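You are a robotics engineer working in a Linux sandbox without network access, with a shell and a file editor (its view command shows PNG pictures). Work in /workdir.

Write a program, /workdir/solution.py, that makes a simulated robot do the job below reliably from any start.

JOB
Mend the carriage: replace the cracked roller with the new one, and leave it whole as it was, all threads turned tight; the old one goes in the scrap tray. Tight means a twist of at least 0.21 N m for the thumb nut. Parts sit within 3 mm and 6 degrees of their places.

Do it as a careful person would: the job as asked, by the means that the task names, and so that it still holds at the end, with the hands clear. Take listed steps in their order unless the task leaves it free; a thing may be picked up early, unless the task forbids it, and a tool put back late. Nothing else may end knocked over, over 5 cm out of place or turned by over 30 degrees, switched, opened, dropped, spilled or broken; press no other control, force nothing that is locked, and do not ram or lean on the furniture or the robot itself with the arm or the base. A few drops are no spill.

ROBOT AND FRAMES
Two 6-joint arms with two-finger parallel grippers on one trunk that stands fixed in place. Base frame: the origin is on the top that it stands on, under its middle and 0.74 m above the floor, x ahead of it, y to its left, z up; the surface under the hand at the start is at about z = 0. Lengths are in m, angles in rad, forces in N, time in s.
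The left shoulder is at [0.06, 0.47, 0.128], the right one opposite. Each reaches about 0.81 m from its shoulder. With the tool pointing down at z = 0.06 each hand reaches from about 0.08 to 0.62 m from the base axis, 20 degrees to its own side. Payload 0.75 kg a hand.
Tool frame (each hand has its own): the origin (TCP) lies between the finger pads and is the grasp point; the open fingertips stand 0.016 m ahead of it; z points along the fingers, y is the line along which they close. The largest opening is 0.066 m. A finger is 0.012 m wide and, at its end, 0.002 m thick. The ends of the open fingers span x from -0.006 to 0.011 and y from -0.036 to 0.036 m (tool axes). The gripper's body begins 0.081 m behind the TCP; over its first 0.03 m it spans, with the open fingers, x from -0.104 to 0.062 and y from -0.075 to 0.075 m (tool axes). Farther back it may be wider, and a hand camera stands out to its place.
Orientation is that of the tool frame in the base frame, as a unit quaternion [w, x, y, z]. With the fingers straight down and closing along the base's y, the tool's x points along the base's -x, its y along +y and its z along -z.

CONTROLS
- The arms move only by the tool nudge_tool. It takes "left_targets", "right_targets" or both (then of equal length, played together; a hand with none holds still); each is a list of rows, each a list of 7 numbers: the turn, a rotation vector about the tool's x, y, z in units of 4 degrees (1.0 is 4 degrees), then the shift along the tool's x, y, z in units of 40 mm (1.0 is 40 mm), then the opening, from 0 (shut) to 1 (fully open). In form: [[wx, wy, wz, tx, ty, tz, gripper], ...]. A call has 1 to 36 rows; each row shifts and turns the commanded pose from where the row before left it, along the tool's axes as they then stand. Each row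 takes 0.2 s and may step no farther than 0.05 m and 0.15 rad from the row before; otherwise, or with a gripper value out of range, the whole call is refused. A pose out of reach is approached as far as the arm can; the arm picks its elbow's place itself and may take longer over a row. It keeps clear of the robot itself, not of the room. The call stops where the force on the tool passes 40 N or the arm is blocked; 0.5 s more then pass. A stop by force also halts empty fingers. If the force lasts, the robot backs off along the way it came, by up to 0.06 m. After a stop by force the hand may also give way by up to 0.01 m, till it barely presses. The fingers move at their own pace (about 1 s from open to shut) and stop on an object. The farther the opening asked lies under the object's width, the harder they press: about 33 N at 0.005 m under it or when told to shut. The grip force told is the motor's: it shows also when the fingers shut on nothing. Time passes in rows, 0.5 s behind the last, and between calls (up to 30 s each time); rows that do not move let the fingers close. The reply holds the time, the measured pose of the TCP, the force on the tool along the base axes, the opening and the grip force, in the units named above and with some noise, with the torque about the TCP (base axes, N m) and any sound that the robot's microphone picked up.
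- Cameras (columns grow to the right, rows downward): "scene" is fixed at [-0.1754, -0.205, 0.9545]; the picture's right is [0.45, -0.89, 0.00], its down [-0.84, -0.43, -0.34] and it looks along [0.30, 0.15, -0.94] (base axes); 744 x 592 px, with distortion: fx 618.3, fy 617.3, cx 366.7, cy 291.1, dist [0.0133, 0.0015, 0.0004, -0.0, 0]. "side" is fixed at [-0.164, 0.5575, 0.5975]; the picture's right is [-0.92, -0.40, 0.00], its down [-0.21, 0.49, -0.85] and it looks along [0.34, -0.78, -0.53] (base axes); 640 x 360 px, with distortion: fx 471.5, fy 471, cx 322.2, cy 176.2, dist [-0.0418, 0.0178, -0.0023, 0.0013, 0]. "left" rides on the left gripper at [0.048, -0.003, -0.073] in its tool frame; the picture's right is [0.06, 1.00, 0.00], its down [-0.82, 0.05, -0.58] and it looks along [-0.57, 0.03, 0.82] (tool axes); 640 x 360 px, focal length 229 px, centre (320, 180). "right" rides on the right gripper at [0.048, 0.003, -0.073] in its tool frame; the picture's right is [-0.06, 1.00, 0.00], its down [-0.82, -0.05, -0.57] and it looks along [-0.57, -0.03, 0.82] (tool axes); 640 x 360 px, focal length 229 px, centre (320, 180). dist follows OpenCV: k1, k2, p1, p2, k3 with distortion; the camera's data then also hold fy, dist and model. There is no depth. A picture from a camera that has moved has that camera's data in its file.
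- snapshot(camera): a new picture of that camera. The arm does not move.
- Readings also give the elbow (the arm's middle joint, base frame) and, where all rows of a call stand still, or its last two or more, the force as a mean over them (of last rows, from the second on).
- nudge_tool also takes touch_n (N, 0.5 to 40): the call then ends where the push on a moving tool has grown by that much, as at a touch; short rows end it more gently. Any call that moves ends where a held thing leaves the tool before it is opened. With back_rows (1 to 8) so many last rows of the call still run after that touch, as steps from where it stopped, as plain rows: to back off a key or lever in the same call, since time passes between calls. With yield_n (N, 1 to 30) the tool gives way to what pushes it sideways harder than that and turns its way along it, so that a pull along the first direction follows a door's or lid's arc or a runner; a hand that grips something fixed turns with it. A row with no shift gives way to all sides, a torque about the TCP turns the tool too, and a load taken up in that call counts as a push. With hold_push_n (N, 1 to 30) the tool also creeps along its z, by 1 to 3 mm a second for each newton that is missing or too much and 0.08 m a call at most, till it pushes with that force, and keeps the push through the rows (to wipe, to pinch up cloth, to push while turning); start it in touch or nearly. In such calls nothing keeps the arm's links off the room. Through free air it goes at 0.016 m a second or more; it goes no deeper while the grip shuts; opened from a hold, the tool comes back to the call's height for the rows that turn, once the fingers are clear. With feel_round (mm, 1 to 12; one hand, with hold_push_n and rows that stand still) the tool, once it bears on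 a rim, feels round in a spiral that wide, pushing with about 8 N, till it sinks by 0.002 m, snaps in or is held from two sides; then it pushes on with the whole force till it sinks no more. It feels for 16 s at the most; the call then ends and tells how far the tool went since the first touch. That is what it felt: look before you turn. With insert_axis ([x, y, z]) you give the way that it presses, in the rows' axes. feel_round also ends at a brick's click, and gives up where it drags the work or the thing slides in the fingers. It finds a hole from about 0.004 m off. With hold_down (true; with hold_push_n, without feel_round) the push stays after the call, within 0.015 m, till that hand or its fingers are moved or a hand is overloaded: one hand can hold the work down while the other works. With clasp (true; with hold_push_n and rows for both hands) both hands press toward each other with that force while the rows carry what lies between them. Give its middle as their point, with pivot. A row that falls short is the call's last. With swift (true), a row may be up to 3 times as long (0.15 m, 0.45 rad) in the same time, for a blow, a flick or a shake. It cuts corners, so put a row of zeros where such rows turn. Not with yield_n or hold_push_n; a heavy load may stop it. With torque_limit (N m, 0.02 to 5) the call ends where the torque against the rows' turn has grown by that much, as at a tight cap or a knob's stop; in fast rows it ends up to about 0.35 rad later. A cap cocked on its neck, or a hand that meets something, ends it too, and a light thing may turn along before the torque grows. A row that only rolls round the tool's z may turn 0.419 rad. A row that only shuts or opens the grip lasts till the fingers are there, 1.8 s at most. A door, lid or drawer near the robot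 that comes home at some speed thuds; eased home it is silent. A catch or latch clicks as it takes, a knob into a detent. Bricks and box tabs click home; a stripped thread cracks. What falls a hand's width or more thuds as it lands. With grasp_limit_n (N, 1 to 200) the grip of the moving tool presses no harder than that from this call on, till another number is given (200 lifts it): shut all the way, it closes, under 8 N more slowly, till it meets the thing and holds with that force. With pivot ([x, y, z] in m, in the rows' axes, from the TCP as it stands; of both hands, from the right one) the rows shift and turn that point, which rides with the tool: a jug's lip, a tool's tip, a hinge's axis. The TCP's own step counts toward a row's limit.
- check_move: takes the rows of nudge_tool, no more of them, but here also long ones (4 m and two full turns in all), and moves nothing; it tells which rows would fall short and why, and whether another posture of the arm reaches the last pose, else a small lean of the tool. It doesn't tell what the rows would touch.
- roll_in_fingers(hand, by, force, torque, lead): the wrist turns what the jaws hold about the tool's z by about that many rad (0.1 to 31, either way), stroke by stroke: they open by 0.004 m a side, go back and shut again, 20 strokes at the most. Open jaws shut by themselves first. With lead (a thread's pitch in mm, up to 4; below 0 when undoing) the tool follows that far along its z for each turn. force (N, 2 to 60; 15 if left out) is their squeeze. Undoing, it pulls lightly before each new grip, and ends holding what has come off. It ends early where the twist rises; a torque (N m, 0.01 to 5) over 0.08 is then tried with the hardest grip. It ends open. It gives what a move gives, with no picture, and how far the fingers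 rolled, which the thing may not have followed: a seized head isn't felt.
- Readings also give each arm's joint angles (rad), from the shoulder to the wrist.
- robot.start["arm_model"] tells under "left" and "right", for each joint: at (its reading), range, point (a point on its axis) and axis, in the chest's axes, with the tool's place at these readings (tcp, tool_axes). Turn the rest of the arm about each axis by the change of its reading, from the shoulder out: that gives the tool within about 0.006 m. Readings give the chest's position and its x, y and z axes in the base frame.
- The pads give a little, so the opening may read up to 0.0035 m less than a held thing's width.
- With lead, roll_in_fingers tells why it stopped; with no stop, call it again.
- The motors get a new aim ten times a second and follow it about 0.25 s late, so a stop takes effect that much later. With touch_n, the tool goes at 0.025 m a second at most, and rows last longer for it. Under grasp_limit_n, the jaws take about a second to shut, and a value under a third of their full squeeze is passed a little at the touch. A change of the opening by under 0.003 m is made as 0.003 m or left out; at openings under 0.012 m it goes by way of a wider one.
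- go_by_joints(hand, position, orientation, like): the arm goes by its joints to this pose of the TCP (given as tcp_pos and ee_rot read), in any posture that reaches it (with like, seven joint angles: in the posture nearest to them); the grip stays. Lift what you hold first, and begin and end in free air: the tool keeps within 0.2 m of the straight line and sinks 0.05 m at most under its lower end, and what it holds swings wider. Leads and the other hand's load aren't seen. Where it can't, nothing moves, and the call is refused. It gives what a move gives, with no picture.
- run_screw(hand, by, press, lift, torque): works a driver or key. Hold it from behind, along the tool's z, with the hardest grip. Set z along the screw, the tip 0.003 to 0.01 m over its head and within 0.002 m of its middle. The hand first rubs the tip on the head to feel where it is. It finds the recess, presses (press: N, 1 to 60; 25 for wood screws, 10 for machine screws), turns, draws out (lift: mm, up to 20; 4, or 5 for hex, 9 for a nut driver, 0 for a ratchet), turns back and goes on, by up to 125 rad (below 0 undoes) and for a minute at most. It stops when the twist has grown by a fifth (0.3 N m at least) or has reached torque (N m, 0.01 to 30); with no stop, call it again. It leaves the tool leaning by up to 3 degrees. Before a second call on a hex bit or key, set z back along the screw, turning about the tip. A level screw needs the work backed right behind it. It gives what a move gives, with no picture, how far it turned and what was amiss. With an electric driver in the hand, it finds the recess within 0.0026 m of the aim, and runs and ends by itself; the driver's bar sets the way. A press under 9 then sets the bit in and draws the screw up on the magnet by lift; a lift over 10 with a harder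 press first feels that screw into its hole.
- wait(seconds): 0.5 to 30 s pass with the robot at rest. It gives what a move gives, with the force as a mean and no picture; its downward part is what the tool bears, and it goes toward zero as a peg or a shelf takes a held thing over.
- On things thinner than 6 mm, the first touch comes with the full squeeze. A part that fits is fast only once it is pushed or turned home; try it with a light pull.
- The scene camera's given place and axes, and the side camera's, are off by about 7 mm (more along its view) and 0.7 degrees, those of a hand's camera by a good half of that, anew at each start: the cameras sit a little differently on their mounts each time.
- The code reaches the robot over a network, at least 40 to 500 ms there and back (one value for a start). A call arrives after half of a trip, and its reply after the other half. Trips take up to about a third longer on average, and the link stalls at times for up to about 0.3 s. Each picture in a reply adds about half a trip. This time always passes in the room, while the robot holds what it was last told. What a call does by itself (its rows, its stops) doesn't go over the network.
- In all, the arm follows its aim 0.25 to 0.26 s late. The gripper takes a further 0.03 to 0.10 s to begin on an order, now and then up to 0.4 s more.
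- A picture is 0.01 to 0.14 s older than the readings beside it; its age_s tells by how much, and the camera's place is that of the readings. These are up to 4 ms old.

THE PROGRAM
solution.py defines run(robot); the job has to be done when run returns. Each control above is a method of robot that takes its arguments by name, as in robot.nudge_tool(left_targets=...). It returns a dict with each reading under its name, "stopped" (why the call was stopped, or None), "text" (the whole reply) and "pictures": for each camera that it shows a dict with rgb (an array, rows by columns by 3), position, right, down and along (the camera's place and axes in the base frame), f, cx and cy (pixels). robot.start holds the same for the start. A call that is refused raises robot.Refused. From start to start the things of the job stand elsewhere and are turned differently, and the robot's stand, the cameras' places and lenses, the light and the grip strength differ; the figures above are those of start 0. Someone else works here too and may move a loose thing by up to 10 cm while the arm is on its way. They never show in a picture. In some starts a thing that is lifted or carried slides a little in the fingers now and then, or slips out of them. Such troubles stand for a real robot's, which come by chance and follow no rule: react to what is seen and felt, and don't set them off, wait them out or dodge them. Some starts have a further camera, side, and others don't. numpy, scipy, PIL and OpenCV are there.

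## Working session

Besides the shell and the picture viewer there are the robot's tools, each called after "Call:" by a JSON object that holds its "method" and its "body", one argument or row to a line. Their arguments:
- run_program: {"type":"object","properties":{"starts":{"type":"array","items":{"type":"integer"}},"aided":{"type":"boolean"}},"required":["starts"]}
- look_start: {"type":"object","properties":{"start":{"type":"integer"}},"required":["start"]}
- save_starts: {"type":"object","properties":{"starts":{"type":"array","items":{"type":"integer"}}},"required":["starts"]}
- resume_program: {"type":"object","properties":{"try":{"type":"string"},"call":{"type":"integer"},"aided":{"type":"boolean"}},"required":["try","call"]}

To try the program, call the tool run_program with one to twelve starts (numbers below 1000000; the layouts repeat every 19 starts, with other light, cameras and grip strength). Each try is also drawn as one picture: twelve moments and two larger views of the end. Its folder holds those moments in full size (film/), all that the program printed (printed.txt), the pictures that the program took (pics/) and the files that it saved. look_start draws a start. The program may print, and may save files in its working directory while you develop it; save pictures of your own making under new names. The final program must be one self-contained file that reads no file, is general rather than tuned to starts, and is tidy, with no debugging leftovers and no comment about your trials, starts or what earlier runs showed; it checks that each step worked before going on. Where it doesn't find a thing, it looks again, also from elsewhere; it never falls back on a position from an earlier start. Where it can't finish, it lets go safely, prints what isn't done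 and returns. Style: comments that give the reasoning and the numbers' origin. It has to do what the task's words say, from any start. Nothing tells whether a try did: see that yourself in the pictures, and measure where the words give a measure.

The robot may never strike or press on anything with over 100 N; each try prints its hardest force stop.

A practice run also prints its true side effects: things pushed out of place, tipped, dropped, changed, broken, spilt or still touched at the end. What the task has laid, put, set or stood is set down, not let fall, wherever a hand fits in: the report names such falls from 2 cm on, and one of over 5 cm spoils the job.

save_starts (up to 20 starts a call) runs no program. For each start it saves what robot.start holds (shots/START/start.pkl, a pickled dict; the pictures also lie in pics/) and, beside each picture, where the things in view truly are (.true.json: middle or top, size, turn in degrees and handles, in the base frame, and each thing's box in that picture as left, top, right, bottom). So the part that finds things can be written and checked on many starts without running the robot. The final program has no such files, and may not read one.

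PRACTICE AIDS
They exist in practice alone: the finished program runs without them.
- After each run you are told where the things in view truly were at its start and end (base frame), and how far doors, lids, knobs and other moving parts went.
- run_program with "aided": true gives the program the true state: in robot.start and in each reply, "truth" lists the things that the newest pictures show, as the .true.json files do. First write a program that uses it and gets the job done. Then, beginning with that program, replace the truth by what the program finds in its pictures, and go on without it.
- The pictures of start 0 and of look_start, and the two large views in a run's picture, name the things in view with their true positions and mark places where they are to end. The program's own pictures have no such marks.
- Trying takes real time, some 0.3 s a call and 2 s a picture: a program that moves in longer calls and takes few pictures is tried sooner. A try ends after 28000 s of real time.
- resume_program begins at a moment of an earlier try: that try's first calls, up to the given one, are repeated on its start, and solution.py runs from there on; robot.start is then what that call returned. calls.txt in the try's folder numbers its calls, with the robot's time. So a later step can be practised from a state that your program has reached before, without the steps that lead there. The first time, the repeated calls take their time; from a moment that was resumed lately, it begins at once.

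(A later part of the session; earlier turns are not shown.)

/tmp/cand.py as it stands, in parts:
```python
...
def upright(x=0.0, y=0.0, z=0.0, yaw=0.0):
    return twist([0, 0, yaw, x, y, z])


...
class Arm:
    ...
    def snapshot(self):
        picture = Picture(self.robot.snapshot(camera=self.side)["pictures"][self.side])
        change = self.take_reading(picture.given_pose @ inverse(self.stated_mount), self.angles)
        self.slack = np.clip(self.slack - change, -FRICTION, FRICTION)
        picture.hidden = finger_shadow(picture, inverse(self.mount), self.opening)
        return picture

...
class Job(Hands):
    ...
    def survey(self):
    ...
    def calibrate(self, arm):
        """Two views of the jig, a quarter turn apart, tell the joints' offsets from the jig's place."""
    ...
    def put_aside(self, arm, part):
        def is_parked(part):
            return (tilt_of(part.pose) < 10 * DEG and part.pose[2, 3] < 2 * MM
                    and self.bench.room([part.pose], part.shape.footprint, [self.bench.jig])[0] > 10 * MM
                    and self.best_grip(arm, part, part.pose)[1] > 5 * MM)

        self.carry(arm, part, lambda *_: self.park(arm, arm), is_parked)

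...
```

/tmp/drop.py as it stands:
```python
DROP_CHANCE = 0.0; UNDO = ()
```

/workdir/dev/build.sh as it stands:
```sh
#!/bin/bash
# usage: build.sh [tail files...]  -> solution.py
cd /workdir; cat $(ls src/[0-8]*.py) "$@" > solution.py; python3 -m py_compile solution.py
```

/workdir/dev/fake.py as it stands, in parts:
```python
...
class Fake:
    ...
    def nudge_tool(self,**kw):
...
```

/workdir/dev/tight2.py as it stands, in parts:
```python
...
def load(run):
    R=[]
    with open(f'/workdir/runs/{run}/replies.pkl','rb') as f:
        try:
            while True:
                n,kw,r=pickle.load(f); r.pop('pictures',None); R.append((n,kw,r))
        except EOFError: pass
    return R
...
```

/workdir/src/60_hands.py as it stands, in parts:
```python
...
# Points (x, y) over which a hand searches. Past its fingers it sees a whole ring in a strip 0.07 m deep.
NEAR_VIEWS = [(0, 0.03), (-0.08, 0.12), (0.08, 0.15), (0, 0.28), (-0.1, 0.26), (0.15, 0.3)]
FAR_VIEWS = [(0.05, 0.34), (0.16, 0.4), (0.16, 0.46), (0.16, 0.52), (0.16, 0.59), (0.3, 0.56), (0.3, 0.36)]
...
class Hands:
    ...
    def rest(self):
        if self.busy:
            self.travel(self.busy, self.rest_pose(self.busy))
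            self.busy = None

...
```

View /tmp/cover.png

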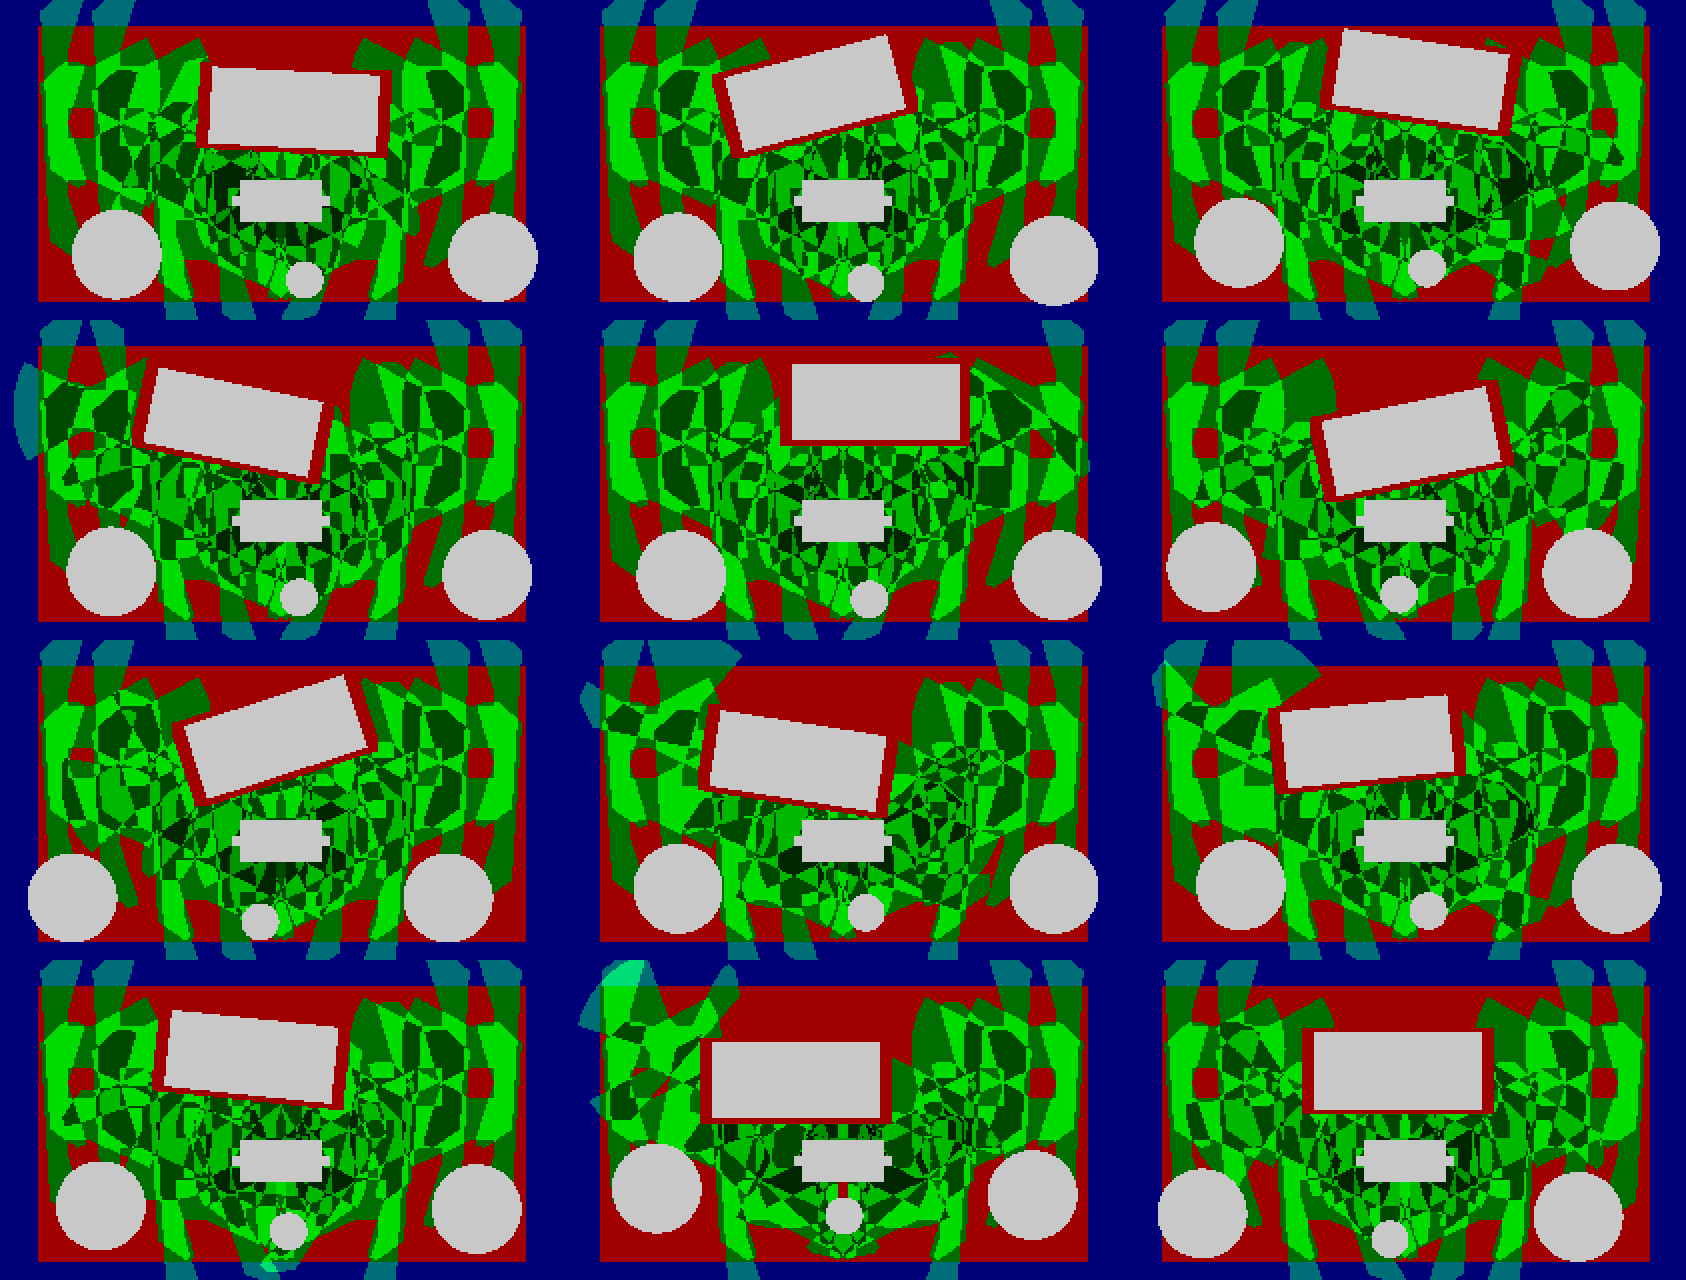

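```bash
cd /workdir; tail -3 runs/033_start289/calls.txt; cat > /tmp/t289.py <<'E'
_run = run
def run(robot):
    saved = pickle.load(open('/workdir/shots/289/start.pkl', 'rb'))
    row = [[0] * 6 + [1]] * 6
    start = dict(saved); start.update(robot.nudge_tool(left_targets=row, right_targets=row))
    start['arm_model'] = saved['arm_model']
    start['pictures'] = {s: robot.snapshot(camera=s)['pictures'][s] for s in ('left', 'right')}
    class R:
        def __getattr__(self, n): return getattr(robot, n)
    r = R(); r.start = start
    _run(r)
def main(spy):
    b, left, right = JOB.bench, JOB.arms[1], JOB.arms[-1]
    for part, at in ((b.nuts[-1], (0.165, -0.118)), (b.buffers[-1], (0.151, -0.178))):
        part.pose, part.seated = upright(at[0] - 0.19, at[1] - 0.06), False
    nut = b.nuts[1]; nut.lost, nut.seated = True, False
    JOB.survey(); JOB.calibrate(left); JOB.calibrate(right)
    JOB.put_aside(left, nut); JOB.rest()
E
dev/build.sh dev/devtools.py /tmp/drop.py /tmp/t289.py
```

```text
238 466.1 s nudge_tool
239 469.5 s nudge_tool
240 470.9 s nudge_tool
```

Call:
{"method": "resume_program", "body": {
  "try": "033_start289",
  "call": 240,
  "aided": true
}}

```text
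start 289: the program ran to its end; ended at 742 s after 136 calls; force stops 0; side effects: none; picture: runs/035_start289/film.png
truly, at the start (base frame, m): roller middle [0.166, 0.1, 0.026], turned -90.0 degrees; roller middle [0.214, 0.1, 0.026], turned -90.0 degrees; roller middle [0.297, 0.106, 0.008], turned -116.0 degrees; roller middle [0.214, 0.02, 0.026], turned -90.0 degrees; cup deck middle [0.19, 0.06, 0.044], turned -90.0 degrees; rubber buffer middle [0.19, 0.13, 0.05], turned -90.0 degrees; rubber buffer middle [0.19, -0.01, 0.05], turned -90.0 degrees; thumb nut middle [0.19, 0.13, 0.065], turned -90.0 degrees; thumb nut middle [0.19, -0.01, 0.065], turned -90.0 degrees; cracked roller middle [0.166, 0.02, 0.026], turned -90.0 degrees; w scrap top [0.261, -0.2, 0.004], turned -92.0 degrees; leaflet middle [0.486, 0.035, 0.133], turned -87.0 degrees; scrap tray middle [0.261, -0.2, 0.013], turned -92.0 degrees; carriage chassis middle [0.19, 0.06, 0.035], turned -90.0 degrees
truly, at the end (base frame, m): roller middle [0.165, 0.1, 0.026], turned -90.0 degrees; roller middle [0.214, 0.1, 0.026], turned -90.0 degrees; roller middle [0.297, 0.106, 0.008], turned -116.0 degrees; roller middle [0.214, 0.02, 0.026], turned -90.0 degrees; cup deck middle [0.19, 0.06, 0.044], turned -90.0 degrees; rubber buffer middle [0.19, 0.13, 0.05], turned -90.0 degrees; rubber buffer middle [0.151, -0.178, 0.007], turned -89.0 degrees; thumb nut middle [0.164, 0.24, 0.008], turned -130.0 degrees; thumb nut middle [0.165, -0.118, 0.008], turned 111.0 degrees; cracked roller middle [0.166, 0.02, 0.026], turned -90.0 degrees; w scrap top [0.261, -0.2, 0.004], turned -92.0 degrees; scrap tray middle [0.261, -0.2, 0.013], turned -92.0 degrees; green measure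 body middle [0.28, -0.725, 0.048], turned -102.0 degrees; short sight glass middle [0.155, -0.76, 0.018], turned 90.0 degrees; carriage chassis middle [0.19, 0.06, 0.035], turned -90.0 degrees
DONE call 133 sim 741.9 real 346 cpu 22
```

```bash
cd /workdir; cut -c1-230 runs/035_start289/log.txt | tail -90; ls runs/035_start289 | tr '\n' ' '
```

```text
[41 572s]     spot left thumb nut None 0.11 
[41 572s]       locate left thumb nut False [ -24.9 -166.9   20.8] tilt [-0.2 28.9] yaw 94.5 T 0 shares [0.03 0.04 0.04 0.04] true [ -25. -178.    0.] tilt 0 yaw 201.0
[44 577s]     look right [  80.5 -148.5  129.3] tilt [-0.1 -0.1] yaw 90.0 | ok 185 0.90 innov 0.09 [-0.   0.1  0.1] chassis [-0.2 -0. ] 0.19
[44 577s]     spot left thumb nut None 0.09 
[44 577s]       locate left thumb nut False [ -24.9 -166.9   20.8] tilt [-0.2 28.9] yaw 94.5 T 0 shares [0.01 0.01 0.01 0.05] true [ -25. -178.    0.] tilt 0 yaw 201.0
[47 582s]     look right [  -1.5 -282.1  127.6] tilt [0.5 0.1] yaw 89.8 | ok 248 0.84 innov 0.13 [ 0.5  0.  -0.6] chassis [0. 0.] 0.15
[47 582s]     spot left thumb nut None 0.04 
[47 582s]       locate left thumb nut False [ -24.9 -166.9   20.8] tilt [-0.2 28.9] yaw 94.5 T 0 shares [] true [ -25. -178.    0.] tilt 0 yaw 201.0
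[50 586s]     look right [-100.2 -258.4  130. ] tilt [-0.2 -0.5] yaw 90.1 | ok 188 0.81 innov 0.11 [-0.1 -0.1  0.1] chassis [ 0.1 -0.2] 0.15
[50 586s]     spot left thumb nut None 0.04 
[50 586s]       locate left thumb nut False [ -24.9 -166.9   20.8] tilt [-0.2 28.9] yaw 94.5 T 0 shares [] true [ -25. -178.    0.] tilt 0 yaw 201.0
[53 592s]     look right [ 151.3 -300.1  131.3] tilt [-0.4 -0.2] yaw 90.0 | ok 172 0.89 innov 0.05 [0.2 0.  0.1] chassis [ 0.  -0.1] 0.10
[53 592s]     spot left thumb nut None 0.00 
[53 592s]       locate left thumb nut False [ -24.9 -166.9   20.8] tilt [-0.2 28.9] yaw 94.5 T 0 shares [] true [ -25. -178.    0.] tilt 0 yaw 201.0
[58 603s]     look left [ -1.5  28.2 131.3] tilt [ 0.1 -0.1] yaw -90.1 | ok 204 0.92 innov 0.07 [ 0.  -0.3  0. ] chassis [-0.1 -0.4] 0.26
[58 603s]     spot left thumb nut None 0.19 
[58 603s]       locate left thumb nut False [ -24.9 -166.9   20.8] tilt [-0.2 28.9] yaw 94.5 T 0 shares [0.22 0.32 0.19 0.31] true [ -25. -178.    0.] tilt 0 yaw 201.0
[61 607s]     look left [-80.8 120.3 127.4] tilt [-0.4 -0.7] yaw -90.3 | ok 187 0.89 innov 0.10 [-0.2 -0.1 -0. ] chassis [-0.2 -0.2] 0.28
[61 607s]     spot left thumb nut [  -3.8 -117.8    0. ] tilt [0. 0.] yaw -0.0 0.66 
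[61 607s]     spot left thumb nut None 0.14 
[61 607s]       locate left thumb nut False [ -24.9 -166.9   20.8] tilt [-0.2 28.9] yaw 94.5 T 0 shares [0. 0. 0. 0. 0. 0. 0. 0. 0. 0. 0. 0. 0. 0. 0. 0.] true [ -25. -178.    0.] tilt 0 yaw 201.0
[64 613s]     look left [ 81.2 149.5 130.6] tilt [-0.2 -0.1] yaw -90.3 | ok 165 0.95 innov 0.11 [ 0.1 -0.1 -0. ] chassis [-0.4 -0.1] 0.17
[64 613s]     spot left thumb nut None 0.06 
[64 613s]       locate left thumb nut False [ -24.9 -166.9   20.8] tilt [-0.2 28.9] yaw 94.5 T 0 shares [0. 0. 0. 0.] true [ -25. -178.    0.] tilt 0 yaw 201.0
[67 618s]     look left [ -0.1 281.4 127.4] tilt [ 0.3 -0.8] yaw -90.5 | ok 275 0.93 innov 0.07 [ 0.9  0.3 -0.6] chassis [-0.2 -0. ] 0.12
[67 618s]     spot left thumb nut None 0.11 
[67 618s]       locate left thumb nut False [ -24.9 -166.9   20.8] tilt [-0.2 28.9] yaw 94.5 T 0 shares [0.42 0.32 0.3  0.34] true [ -25. -178.    0.] tilt 0 yaw 201.0
[70 622s]     look left [-100.1  259.3  127. ] tilt [-0.  -0.4] yaw -90.3 | ok 155 0.86 innov 0.05 [0.3 0.1 0.4] chassis [-0.2 -0. ] 0.19
[70 622s]     spot left thumb nut None 0.00 
[70 622s]       locate left thumb nut False [ -24.9 -166.9   20.8] tilt [-0.2 28.9] yaw 94.5 T 0 shares [0.1  0.11 0.08 0.33] true [ -25. -178.    0.] tilt 0 yaw 201.0
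[73 628s]     look left [151.  300.5 130. ] tilt [-0.2 -0.1] yaw -90.3 | ok 52 0.90 innov 0.08 [-0.1  0.2 -0. ] chassis [ 0.  -0.1] 0.01
[73 628s]     spot left thumb nut None 0.10 
[73 628s]       locate left thumb nut False [ -24.9 -166.9   20.8] tilt [-0.2 28.9] yaw 94.5 T 0 shares [] true [ -25. -178.    0.] tilt 0 yaw 201.0
[78 638s]     look right [  49.8 -341.2  133.4] tilt [-0.6 -0.3] yaw 90.4 | ok 234 0.86 innov 0.12 [ 0.4  0.2 -0.2] chassis [-0.1  0.1] 0.05
[78 638s]     spot left thumb nut None 0.26 
[78 638s]       locate left thumb nut False [ -24.9 -166.9   20.8] tilt [-0.2 28.9] yaw 94.5 T 0 shares [] true [ -25. -178.    0.] tilt 0 yaw 201.0
[81 642s]     look right [ 161.5 -400.9  131.9] tilt [-0.4 -0.1] yaw 90.3 | ok 206 0.81 innov 0.04 [-0.1  0.2  0. ] chassis [-0.   0.1] 0.08
[81 642s]     spot left thumb nut None 0.00 
[81 642s]       locate left thumb nut False [ -24.9 -166.9   20.8] tilt [-0.2 28.9] yaw 94.5 T 0 shares [] true [ -25. -178.    0.] tilt 0 yaw 201.0
[84 646s]     look right [ 159.5 -462.1  127.7] tilt [0.7 0.1] yaw 89.7 | ok 181 0.71 innov 0.09 [ 0.2 -0.  -0. ] chassis [-0.1 -0. ] 0.11
[84 646s]     spot left thumb nut None 0.00 
[84 646s]       locate left thumb nut False [ -24.9 -166.9   20.8] tilt [-0.2 28.9] yaw 94.5 T 0 shares [] true [ -25. -178.    0.] tilt 0 yaw 201.0
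[87 650s]     look right [ 158.7 -520.1  127.8] tilt [ 0.7 -0. ] yaw 90.1 | ok 149 0.67 innov 0.11 [ 0.3  0.  -0.2] chassis [-0.  -0.1] 0.07
[87 650s]     spot left thumb nut None 0.00 
[87 650s]       locate left thumb nut False [ -24.9 -166.9   20.8] tilt [-0.2 28.9] yaw 94.5 T 0 shares [] true [ -25. -178.    0.] tilt 0 yaw 201.0
[90 654s]     look right [ 158.6 -591.5  129. ] tilt [ 0.4 -0. ] yaw 90.0 | ok 120 0.81 innov 0.10 [ 0.3 -0.  -0.2] chassis [ 0.3 -0. ] 0.12
[90 654s]     spot left thumb nut None 0.20 
[90 654s]       locate left thumb nut False [ -24.9 -166.9   20.8] tilt [-0.2 28.9] yaw 94.5 T 0 shares [] true [ -25. -178.    0.] tilt 0 yaw 201.0
[93 659s]     look right [ 301.  -560.9  129.9] tilt [0.1 0.1] yaw 89.6 | ok 56 0.93 innov 0.16 [-0.1 -0.  -0.2] chassis [ 0.1 -0. ] 0.03
[93 659s]     spot left thumb nut None 0.11 
[93 659s]       locate left thumb nut False [ -24.9 -166.9   20.8] tilt [-0.2 28.9] yaw 94.5 T 0 shares [] true [ -25. -178.    0.] tilt 0 yaw 201.0
[96 665s]     look right [ 300.3 -360.5  130. ] tilt [0.1 0.3] yaw 165.6 | ok 59 0.68 innov 0.31 [-0.3  0.1 -0.4] chassis [ 0. -0.] 0.04
[96 665s]     spot left thumb nut None 0.04 
[96 665s]       locate left thumb nut False [ -24.9 -166.9   20.8] tilt [-0.2 28.9] yaw 94.5 T 0 shares [] true [ -25. -178.    0.] tilt 0 yaw 201.0
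[101 678s]     look left [ 49.5 340.6 129.3] tilt [-0.  -0.2] yaw -90.5 | ok 228 0.86 innov 0.14 [ 0.6 -0.1 -0.2] chassis [-0.4  0. ] 0.12
[101 678s]     spot left thumb nut None 0.00 
[101 678s]       locate left thumb nut False [ -24.9 -166.9   20.8] tilt [-0.2 28.9] yaw 94.5 T 0 shares [] true [ -25. -178.    0.] tilt 0 yaw 201.0
[104 683s]     look left [159.2 399.8 129.5] tilt [0.2 0. ] yaw -89.6 | ok 98 0.86 innov 0.05 [-0.1  0.1 -0. ] chassis [ 0. -0.] 0.03
[104 683s]     spot left thumb nut None 0.00 
[104 683s]       locate left thumb nut False [ -24.9 -166.9   20.8] tilt [-0.2 28.9] yaw 94.5 T 0 shares [] true [ -25. -178.    0.] tilt 0 yaw 201.0
[107 687s]     look left [159.1 459.2 129.6] tilt [0.4 0.2] yaw -90.3 | ok 138 0.83 innov 0.09 [ 0.2 -0.   0. ] chassis [-0.1  0. ] 0.07
[107 687s]     spot left thumb nut None 0.00 
[107 687s]       locate left thumb nut False [ -24.9 -166.9   20.8] tilt [-0.2 28.9] yaw 94.5 T 0 shares [] true [ -25. -178.    0.] tilt 0 yaw 201.0
[110 691s]     look left [160.4 519.8 130.1] tilt [-0.2  0.1] yaw -89.9 | ok 121 0.82 innov 0.07 [0.  0.1 0. ] chassis [-0.2  0.1] 0.05
[110 691s]     spot left thumb nut None 0.00 
[110 691s]       locate left thumb nut False [ -24.9 -166.9   20.8] tilt [-0.2 28.9] yaw 94.5 T 0 shares [] true [ -25. -178.    0.] tilt 0 yaw 201.0
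[113 695s]     look left [160.2 589.2 129.1] tilt [-0.   0.3] yaw -90.0 | ok 82 0.84 innov 0.12 [ 0.   0.  -0.1] chassis [-0.2  0.1] 0.09
[113 695s]     spot left thumb nut [136.2 600.2   0. ] tilt [0. 0.] yaw -0.0 0.94 
[113 695s]       locate left thumb nut True [128.6 605.   14. ] tilt [-52.1  23.8] yaw -24.6 T 91 shares [0.37 0.39 0.93 0.88 0.97 0.49 0.87 0.92 0.86 0.47 0.88 0.5  0.56 0.41 0.89 0.32] true [135. 602.   6.] tilt 93 yaw -35.0
[113 695s]     best grip left [142.7 598.5  23.9] tilt [ 31.1 -14.4] yaw -24.6 20.0
[113 695s]     best grip right None -1000.0
[113 695s]     best grip left [142.7 598.5  23.9] tilt [ 31.1 -14.4] yaw -24.6 20.0
[113 695s]     best grip right None -1000.0
[113 695s] TAKE left left thumb nut
[113 695s]     best grip left [142.7 598.5  23.9] tilt [ 31.1 -14.4] yaw -24.6 20.0
[116 704s]     look left [164.9 589.3  55.8] tilt [ 31.2 -14.2] yaw -24.4 | no 0 0.00 innov 0.00 [0. 0. 0.] chassis [0. 0.] 0.00
[116 704s]     spot left thumb nut [134.1 603.9   0. ] tilt [0. 0.] yaw -0.0 0.95 
[116 704s]       locate left thumb nut True [128.3 605.7  14.4] tilt [-51.9  24.1] yaw -24.7 T 92 shares [0.45 0.44 0.92 0.96 0.95 0.51 0.74 0.55 0.73 0.56 0.96 0.4  0.71 0.48 0.39 0.46] true [135. 602.   6.] tilt 93 yaw -35.0
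[116 704s]     best grip left [141.5 600.7  24.9] tilt [27.3 -7.6] yaw -24.7 20.0
[117 706s]     settle True in 0 off [-0.5 -1.  -0. ] tilt [27.4 -7.6]
[119 710s]     settle True in 1 off [-0.7 -0.5 -0. ] tilt [27.8 -7.6]
[120 711s]     grip 26.6 34.4 N [140.6 600.6  24.9] tilt [27.8 -7.7] yaw -24.4 F [1.  0.2 0.5]
[122 713s]     look left [139.  601.   39.6] tilt [28.  -7.9] yaw -25.0 | no 0 0.00 innov 0.00 [0. 0. 0.] chassis [0. 0.] 0.00
[122 713s]       held left thumb nut [125.8 606.2  29.2] tilt [-51.5  25.2] yaw -26.0 hand [ 7.   0.1 16.1] [50.1  1. ]  shares [1.] true [133. 602.  20.] tilt 90 yaw -26.0
[122 713s] SET_DOWN left [-26.2 182.7   0.7] tilt [0. 0.] yaw 0.1 -2.0925
[126 725s]     look left [-21.4 190.7  53.2] tilt [23.8 40.2] yaw -120.0 | ok 142 0.76 innov 0.31 [-0.4 -0.9 -0.3] chassis [-0.   0.3] -0.06
[126 725s]       held left thumb nut [-25.9 183.   38.3] tilt [-2.7 -4.6] yaw -120.3 hand [ 7.   0.2 15.9] [49.6  0.9]  shares [1.] true [-26. 180.  38.] tilt 5 yaw -40.0
[128 730s]     move [-21.  190.6  17.2] tilt [23.6 40.6] yaw -119.5 off [ 0.4 -0.5 -0.2] F [ 0.7 -0.3  1.2]
[131 733s]     look left [ -8.8 210.4  36.7] tilt [23.4 40.8] yaw -120.0 | ok 91 0.91 innov 0.11 [-0.1  0.3 -0.2] chassis [0. 0.] -0.03
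DONE
calls.txt cases.pkl film film.png log.txt pics printed.txt replies.pkl solution.py v006.jpg v009.jpg v014.jpg v017.jpg v022.jpg v025.jpg v032.jpg v038.jpg v041.jpg v044.jpg v047.jpg v050.jpg v053.jpg v058.jpg v061.jpg v064.jpg v067.jpg v070.jpg v073.jpg v078.jpg v081.jpg v084.jpg v087.jpg v090.jpg v093.jpg v096.jpg v101.jpg v104.jpg v107.jpg v110.jpg v113.jpg v116.jpg v122.jpg v126.jpg v131.jpg 
```

View /workdir/runs/035_start289/film.png

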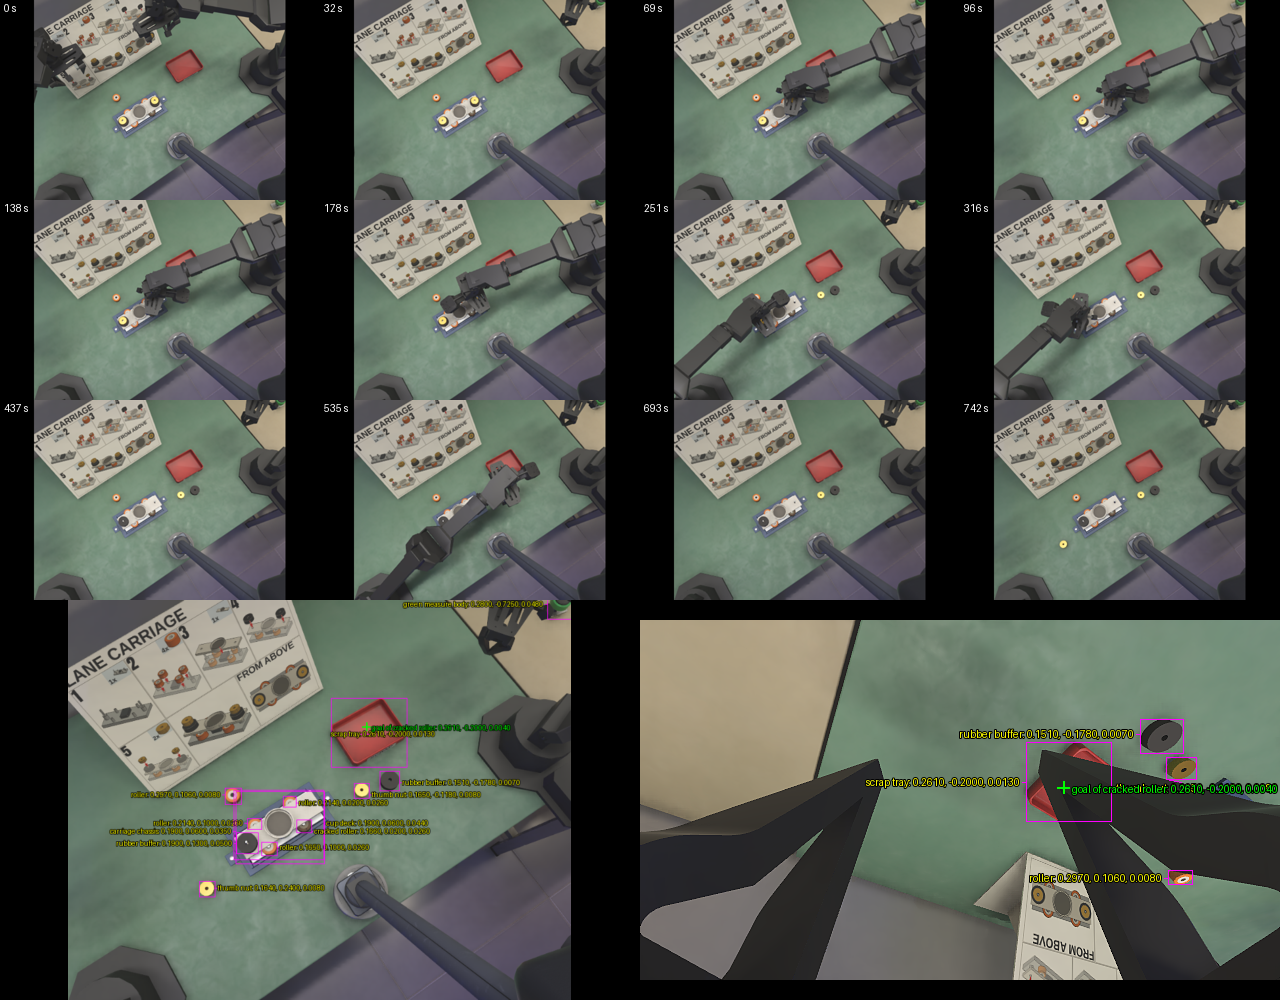

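```bash
cd /workdir; cut -c1-260 runs/035_start289/log.txt | head -48; python3 -c "
from PIL import Image
fs=['v022','v025','v032','v113']
W=Image.new('RGB',(1920,1080))
for i,f in enumerate(fs): W.paste(Image.open('runs/035_start289/'+f+'.jpg').resize((960,540)),((i%2)*960,(i//2)*540))
W.save('/tmp/m.png')"
```

```text
[0 473s]   mount left True [ 0.6 -1.8 -1.2]
[1 476s]   mount right True [-0.9  0.5  3.4]
[3 478s]     spot scrap tray [  76. -266.    0.] tilt [ 0. -0.] yaw -2.0 1.19 true [  71. -260.    0.] tilt 0 yaw -2.0
[3 478s]     spot new roller [111.  47.   0.] tilt [0. 0.] yaw -0.0 1.41 true [107.  46.   0.] tilt 0 yaw -26.0
[3 478s] leaflet False [204. -24.   0.] tilt [0. 0.] yaw 3.0 mast [-173.9  -71.5    0. ] tilt [-0.  0.] yaw 0.5
[3 478s] CALIBRATE left
[6 489s]   mount left True [ 0.6 -1.8 -1.2]
[6 489s]     look left [-21.3  56.9 172.6] tilt [2.4 1.9] yaw -87.5 | ok 257 0.88 innov 4.23 [  8.3 -19.9  -0.6] chassis [ 0.1 -0.4] 0.23
[9 496s]     look left [-21.5  49.6 142.4] tilt [-0.1  0.4] yaw 0.3 | ok 239 0.94 innov 0.32 [ 1.  -0.6 -0.4] chassis [-0.1 -0.1] 0.28
[9 496s] CALIBRATE right
[14 509s]   mount right True [-0.9  0.5  3.4]
[14 509s]     look right [-18.3 -29.7 166.9] tilt [-3.3 -1. ] yaw 90.0 | ok 228 0.91 innov 3.78 [-19.5  17.7   0.6] chassis [0.1 0.1] 0.26
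[17 516s]     look right [-21.6 -50.7 140.7] tilt [-0.2  0.5] yaw -0.2 | ok 234 0.92 innov 0.42 [ 0.7 -0.9 -0. ] chassis [-0.1 -0.1] 0.33
[17 516s] PUT_ASIDE left left thumb nut
[17 516s] SEARCH left thumb nut
[22 528s]     look left [ -0.6  68.8 131.8] tilt [-0.1  0.1] yaw -89.8 | ok 265 0.90 innov 0.13 [-0.1  0.3  0. ] chassis [-0.1 -0.5] 0.22
[22 528s]     spot left thumb nut [ -23.8 -169.8    0. ] tilt [0. 0.] yaw -0.0 0.33 
[22 528s]       locate left thumb nut True [ -24.9 -166.9   20.8] tilt [-0.2 28.9] yaw 94.5 T 150 shares [0.19 0.04 0.05 0.08 0.73 0.5  0.46 0.5  0.65 0.72 0.55 0.51 0.47 0.45 0.7  0.4 ] true [ -25. -178.    0.] tilt 0 yaw 201.0
[22 528s]     best grip left [ -25.9 -170.1   26.3] tilt [-4.7  3.6] yaw -98.5 7.0
[22 528s]     best grip right [ -21.1 -177.1   24. ] tilt [ 17.4 -28.2] yaw -72.4 5.5
[22 528s]     best grip left [ -25.9 -170.1   26.3] tilt [-4.7  3.6] yaw -98.5 7.0
[22 528s]     best grip right [ -21.1 -177.1   24. ] tilt [ 17.4 -28.2] yaw -72.4 5.5
[22 528s] TAKE left left thumb nut
[22 528s]     best grip left [ -25.9 -170.1   26.3] tilt [-4.7  3.6] yaw -98.5 7.0
[25 537s]     look left [ -28.7 -165.4   60.5] tilt [-4.6  3.2] yaw -98.8 | no 12 1.00 innov 0.00 [0. 0. 0.] chassis [0. 0.] 0.00
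[25 537s]     spot left thumb nut None 0.00 
[25 537s]       locate left thumb nut False [ -24.9 -166.9   20.8] tilt [-0.2 28.9] yaw 94.5 T 0 shares [0.42 0.49 0.46] true [ -25. -178.    0.] tilt 0 yaw 201.0
the left thumb nut does not show where it was; trying again
[27 540s] SEARCH left thumb nut
[32 554s]     look right [ -27.3 -165.1  130.4] tilt [0.2 0.1] yaw 90.1 | ok 236 0.84 innov 0.21 [-1.2  1.4 -0.8] chassis [-0.1 -0.3] 0.13
[32 554s]     spot left thumb nut None 0.10 
[32 554s]       locate left thumb nut False [ -24.9 -166.9   20.8] tilt [-0.2 28.9] yaw 94.5 T 0 shares [0.01 0.04 0.03 0.03] true [ -25. -178.    0.] tilt 0 yaw 201.0
[35 560s]     spot left thumb nut None 0.28 true [ -25. -178.    0.] tilt 0 yaw 201.0
[38 568s]     look right [ -1.9 -29.9 126.9] tilt [0.3 0.6] yaw 90.3 | ok 236 0.93 innov 0.07 [-0.6 -0.2  0. ] chassis [-0.1  0.1] 0.25
[38 568s]     spot left thumb nut None 0.01 
[38 568s]       locate left thumb nut False [ -24.9 -166.9   20.8] tilt [-0.2 28.9] yaw 94.5 T 0 shares [0.07 0.03 0.02 0.02] true [ -25. -178.    0.] tilt 0 yaw 201.0
[41 572s]     look right [ -80.9 -120.5  129.9] tilt [ 0.1 -0.1] yaw 74.8 | ok 209 0.93 innov 0.08 [-0.5 -0.   0.3] chassis [ 0. -0.] 0.24
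[41 572s]     spot left thumb nut None 0.11 
[41 572s]       locate left thumb nut False [ -24.9 -166.9   20.8] tilt [-0.2 28.9] yaw 94.5 T 0 shares [0.03 0.04 0.04 0.04] true [ -25. -178.    0.] tilt 0 yaw 201.0
[44 577s]     look right [  80.5 -148.5  129.3] tilt [-0.1 -0.1] yaw 90.0 | ok 185 0.90 innov 0.09 [-0.   0.1  0.1] chassis [-0.2 -0. ] 0.19
[44 577s]     spot left thumb nut None 0.09 
[44 577s]       locate left thumb nut False [ -24.9 -166.9   20.8] tilt [-0.2 28.9] yaw 94.5 T 0 shares [0.01 0.01 0.01 0.05] true [ -25. -178.    0.] tilt 0 yaw 201.0
[47 582s]     look right [  -1.5 -282.1  127.6] tilt [0.5 0.1] yaw 89.8 | ok 248 0.84 innov 0.13 [ 0.5  0.  -0.6] chassis [0. 0.] 0.15
[47 582s]     spot left thumb nut None 0.04 
[47 582s]       locate left thumb nut False [ -24.9 -166.9   20.8] tilt [-0.2 28.9] yaw 94.5 T 0 shares [] true [ -25. -178.    0.] tilt 0 yaw 201.0
[50 586s]     look right [-100.2 -258.4  130. ] tilt [-0.2 -0.5] yaw 90.1 | ok 188 0.81 innov 0.11 [-0.1 -0.1  0.1] chassis [ 0.1 -0.2] 0.15
[50 586s]     spot left thumb nut None 0.04 
[50 586s]       locate left thumb nut False [ -24.9 -166.9   20.8] tilt [-0.2 28.9] yaw 94.5 T 0 shares [] true [ -25. -178.    0.] tilt 0 yaw 201.0
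```

View /tmp/m.png

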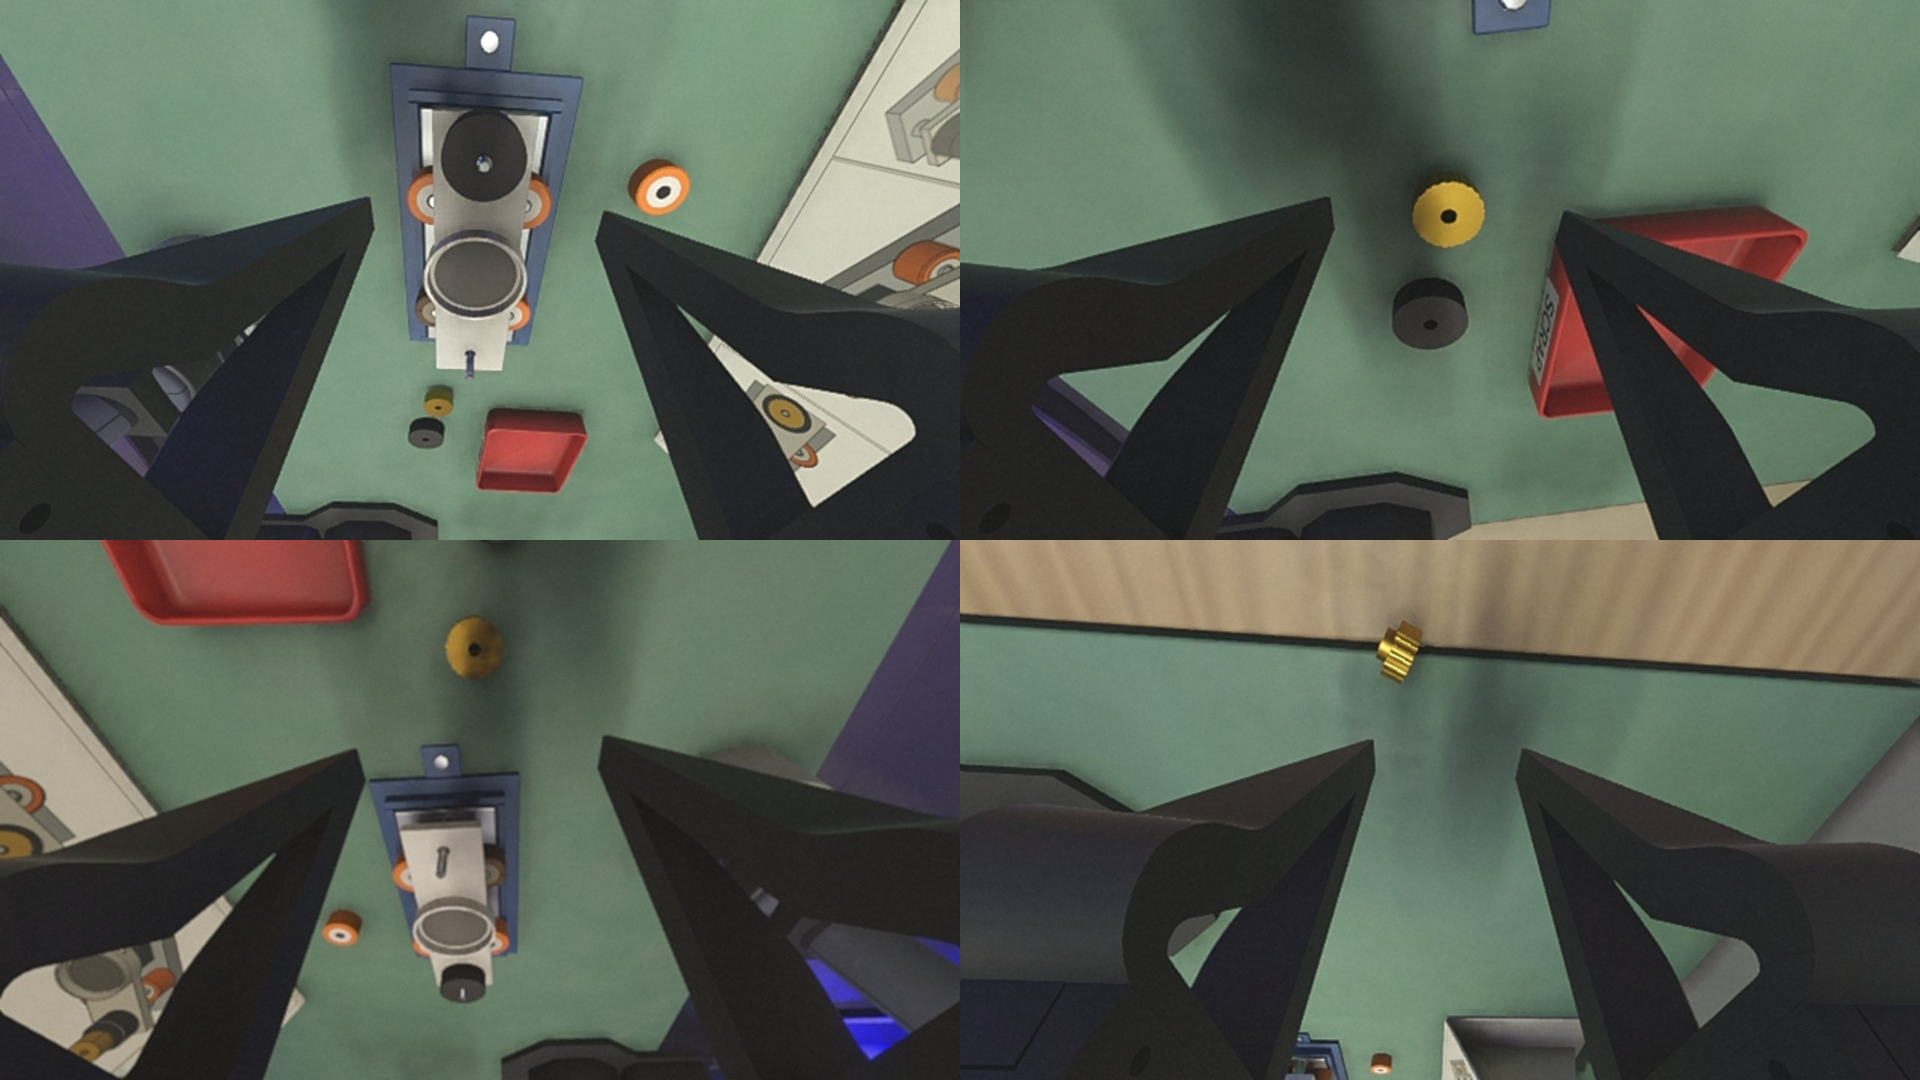

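```bash
cd /workdir; python3 - <<'E'
def sub(f,a,b):
    s=open(f).read(); assert s.count(a)==1,(f,a,s.count(a)); open(f,'w').write(s.replace(a,b))
sub('src/60_hands.py','(-0.08, 0.12), (0.08, 0.15), (0, 0.28),','(-0.08, 0.12), (0.08, 0.15), (-0.1, 0.19), (0, 0.28),')
E
dev/build.sh; cp solution.py /tmp/cand.py; diff /tmp/final_v4.py solution.py; awk 'length>120' solution.py | wc -l; python3 /tmp/cover.py 0 5 6 12 15 17; cat dev/fake_extra.py | head -50
```

```text
474a475,478
> # The jig is bolted to a top that reaches 0.44 m ahead of it, to a wall, and 0.6 m to each side.
> # Other benches follow there, with things up to 0.1 m tall from 0.75 m on. The hands keep off both.
> SURROUNDINGS = [(Shape([Solid((0.1, 1.0), 0, 1.0)]), upright(x=0.53)),
>                 *((Shape([Solid((0.5, 0.2), 0, 0.14)]), upright(y=y)) for y in (-0.91, 0.91))]
993c997,998
<                       *(Thing("pin", PIN, upright(x, y)) for x, y in PINS)]
---
>                       *(Thing("pin", PIN, upright(x, y)) for x, y in PINS),
>                       *(Thing("surroundings", shape, place) for shape, place in SURROUNDINGS)]
1321a1327,1329
> # Points (x, y) over which a hand searches. Past its fingers it sees a whole ring in a strip 0.07 m deep.
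> NEAR_VIEWS = [(0, 0.03), (-0.08, 0.12), (0.08, 0.15), (-0.1, 0.19), (0, 0.28), (-0.1, 0.26), (0.15, 0.3)]
> FAR_VIEWS = [(0.05, 0.34), (0.16, 0.4), (0.16, 0.46), (0.16, 0.52), (0.16, 0.59), (0.3, 0.56), (0.3, 0.36)]
1499c1507,1510
<         """Where it last was, where the scene camera shows it, and then all round the jig."""
---
>         """Where it last was, where the scene camera shows it, all round the jig, and then out to the top's ends.
> 
>         A ring that lands on its side can roll that far.
>         """
1507,1509c1518,1520
<         for side in (own_side, -own_side):
<             for x, y in ((0, 0.03), (-0.08, 0.12), (0.08, 0.15), (0, 0.28), (-0.1, 0.26), (0.15, 0.3)):
<                 yield np.array([x, side * y])
---
>         for views in (NEAR_VIEWS, FAR_VIEWS):
>             for side in (own_side, -own_side):
>                 yield from np.multiply(views, (1, side))
0
0 [0.2  0.06] leaflet lost False missed views [(0.15, -0.3)]
5 [ 0.18 -0.01] leaflet lost False missed views [(0.08, 0.15)]
6 [ 0.2  -0.05] leaflet lost False missed views []
12 [0.14 0.01] leaflet lost False missed views [(0.15, 0.3), (0.16, 0.4)]
15 [ 0.2  -0.04] leaflet lost False missed views []
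17 [ 0.14 -0.03] leaflet lost False missed views [(0.3, 0.36)]
FUZZ=float(os.environ.get('FUZZ',0)); SEED=int(os.environ.get('SEED',0))
def settle_pose(part,T):
    t=np.degrees(tilt_of(T)); mid=apply(T,part.shape.middle); ax=T[:3,2]
    goal=ax*((0,0,1) if t<45 or t>135 else (1,1,0)); R=Rotation.align_vectors([goal],[ax])[0].as_matrix()
    T=pose(R,mid-R@mid)@T
    if not part.shape.boss and T[2,2]<-0.5: T=part.shape.upside_down(T)
    return raised(T,-part.shape.lowest(T))
def locate(self,picture,part,*a):
    part.lost=False
    if part.shape is not TRAY and JIG.beside(part.middle())>0: part.pose=settle_pose(part,part.pose)
    return True
Bench.locate=locate
_carry=Job.carry
def carry(self,arm,part,*a):
    b=self.bench
    if not part.seated and not part.holder and RNG.random()<FUZZ:
        for _ in range(200):
            d=RNG.normal(size=2); d*=RNG.uniform(0.03,0.1)/np.linalg.norm(d); kind=RNG.choice([0,0,0,1,2]) if part.shape.round else 0
            T=upright(*part.pose[:2,3]+d,0,RNG.uniform(-3,3) if part.shape.round else yaw_of(part.pose)+RNG.uniform(-.5,.5))@twist([kind*np.pi/2,0,0,0,0,0]); T=settle_pose(part,T)
            base=apply(inverse(b.mast.pose),T[:3,3])
            if base[0]>0.01 and abs(base[1])<0.4 and b.room([T],part.shape.corners,b.standing([part]))[0]>0.008:
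                part.pose=T; S.say('FUZZ',part.name,S.show(T),np.degrees(tilt_of(T))); break
    return _carry(self,arm,part,*a)
Job.carry=carry
def monitor(fake,s):
    J=S.JOB; b=J.bench
    if b.mast.lost: return
    arm=[a for a in J.arms.values() if a.side==s][0]; T=arm.true_pose(fake.a[s]); P=hand_points(fake.open[s])
    if arm.load: P=np.vstack([P,apply(arm.load.pose,arm.load.shape.corners)])
    P=apply(T,P); K=arm.links(fake.a[s]); fore=np.linspace(*(apply(K[j],arm.points[j]) for j in (ELBOW,WRIST)),12)
    g={'fore':np.hypot(*fore.T[:2]).min()-0.037}
    for t in b.tall()+[b.tray]+list(b.feet.values()): g[t.name[:4]]=t.shape.clearance(apply(inverse(t.pose),P)).min()
    g['lfore']=LEAFLET.clearance(apply(inverse(b.leaflet.pose)@inverse(upright(*arm.state[6:10])),fore)).min()-0.03 if not b.leaflet.lost else 1
    if getattr(S.SPY,'travelling',0): g['parts']=min([t.shape.clearance(apply(inverse(t.pose),P)).min() for t in b.parts if not t.holder and not t.lost])
    for k,v in g.items():
        if v<fake.least.get(k,(1,))[0]: fake.least[k]=(v,S.SPY.n)
```

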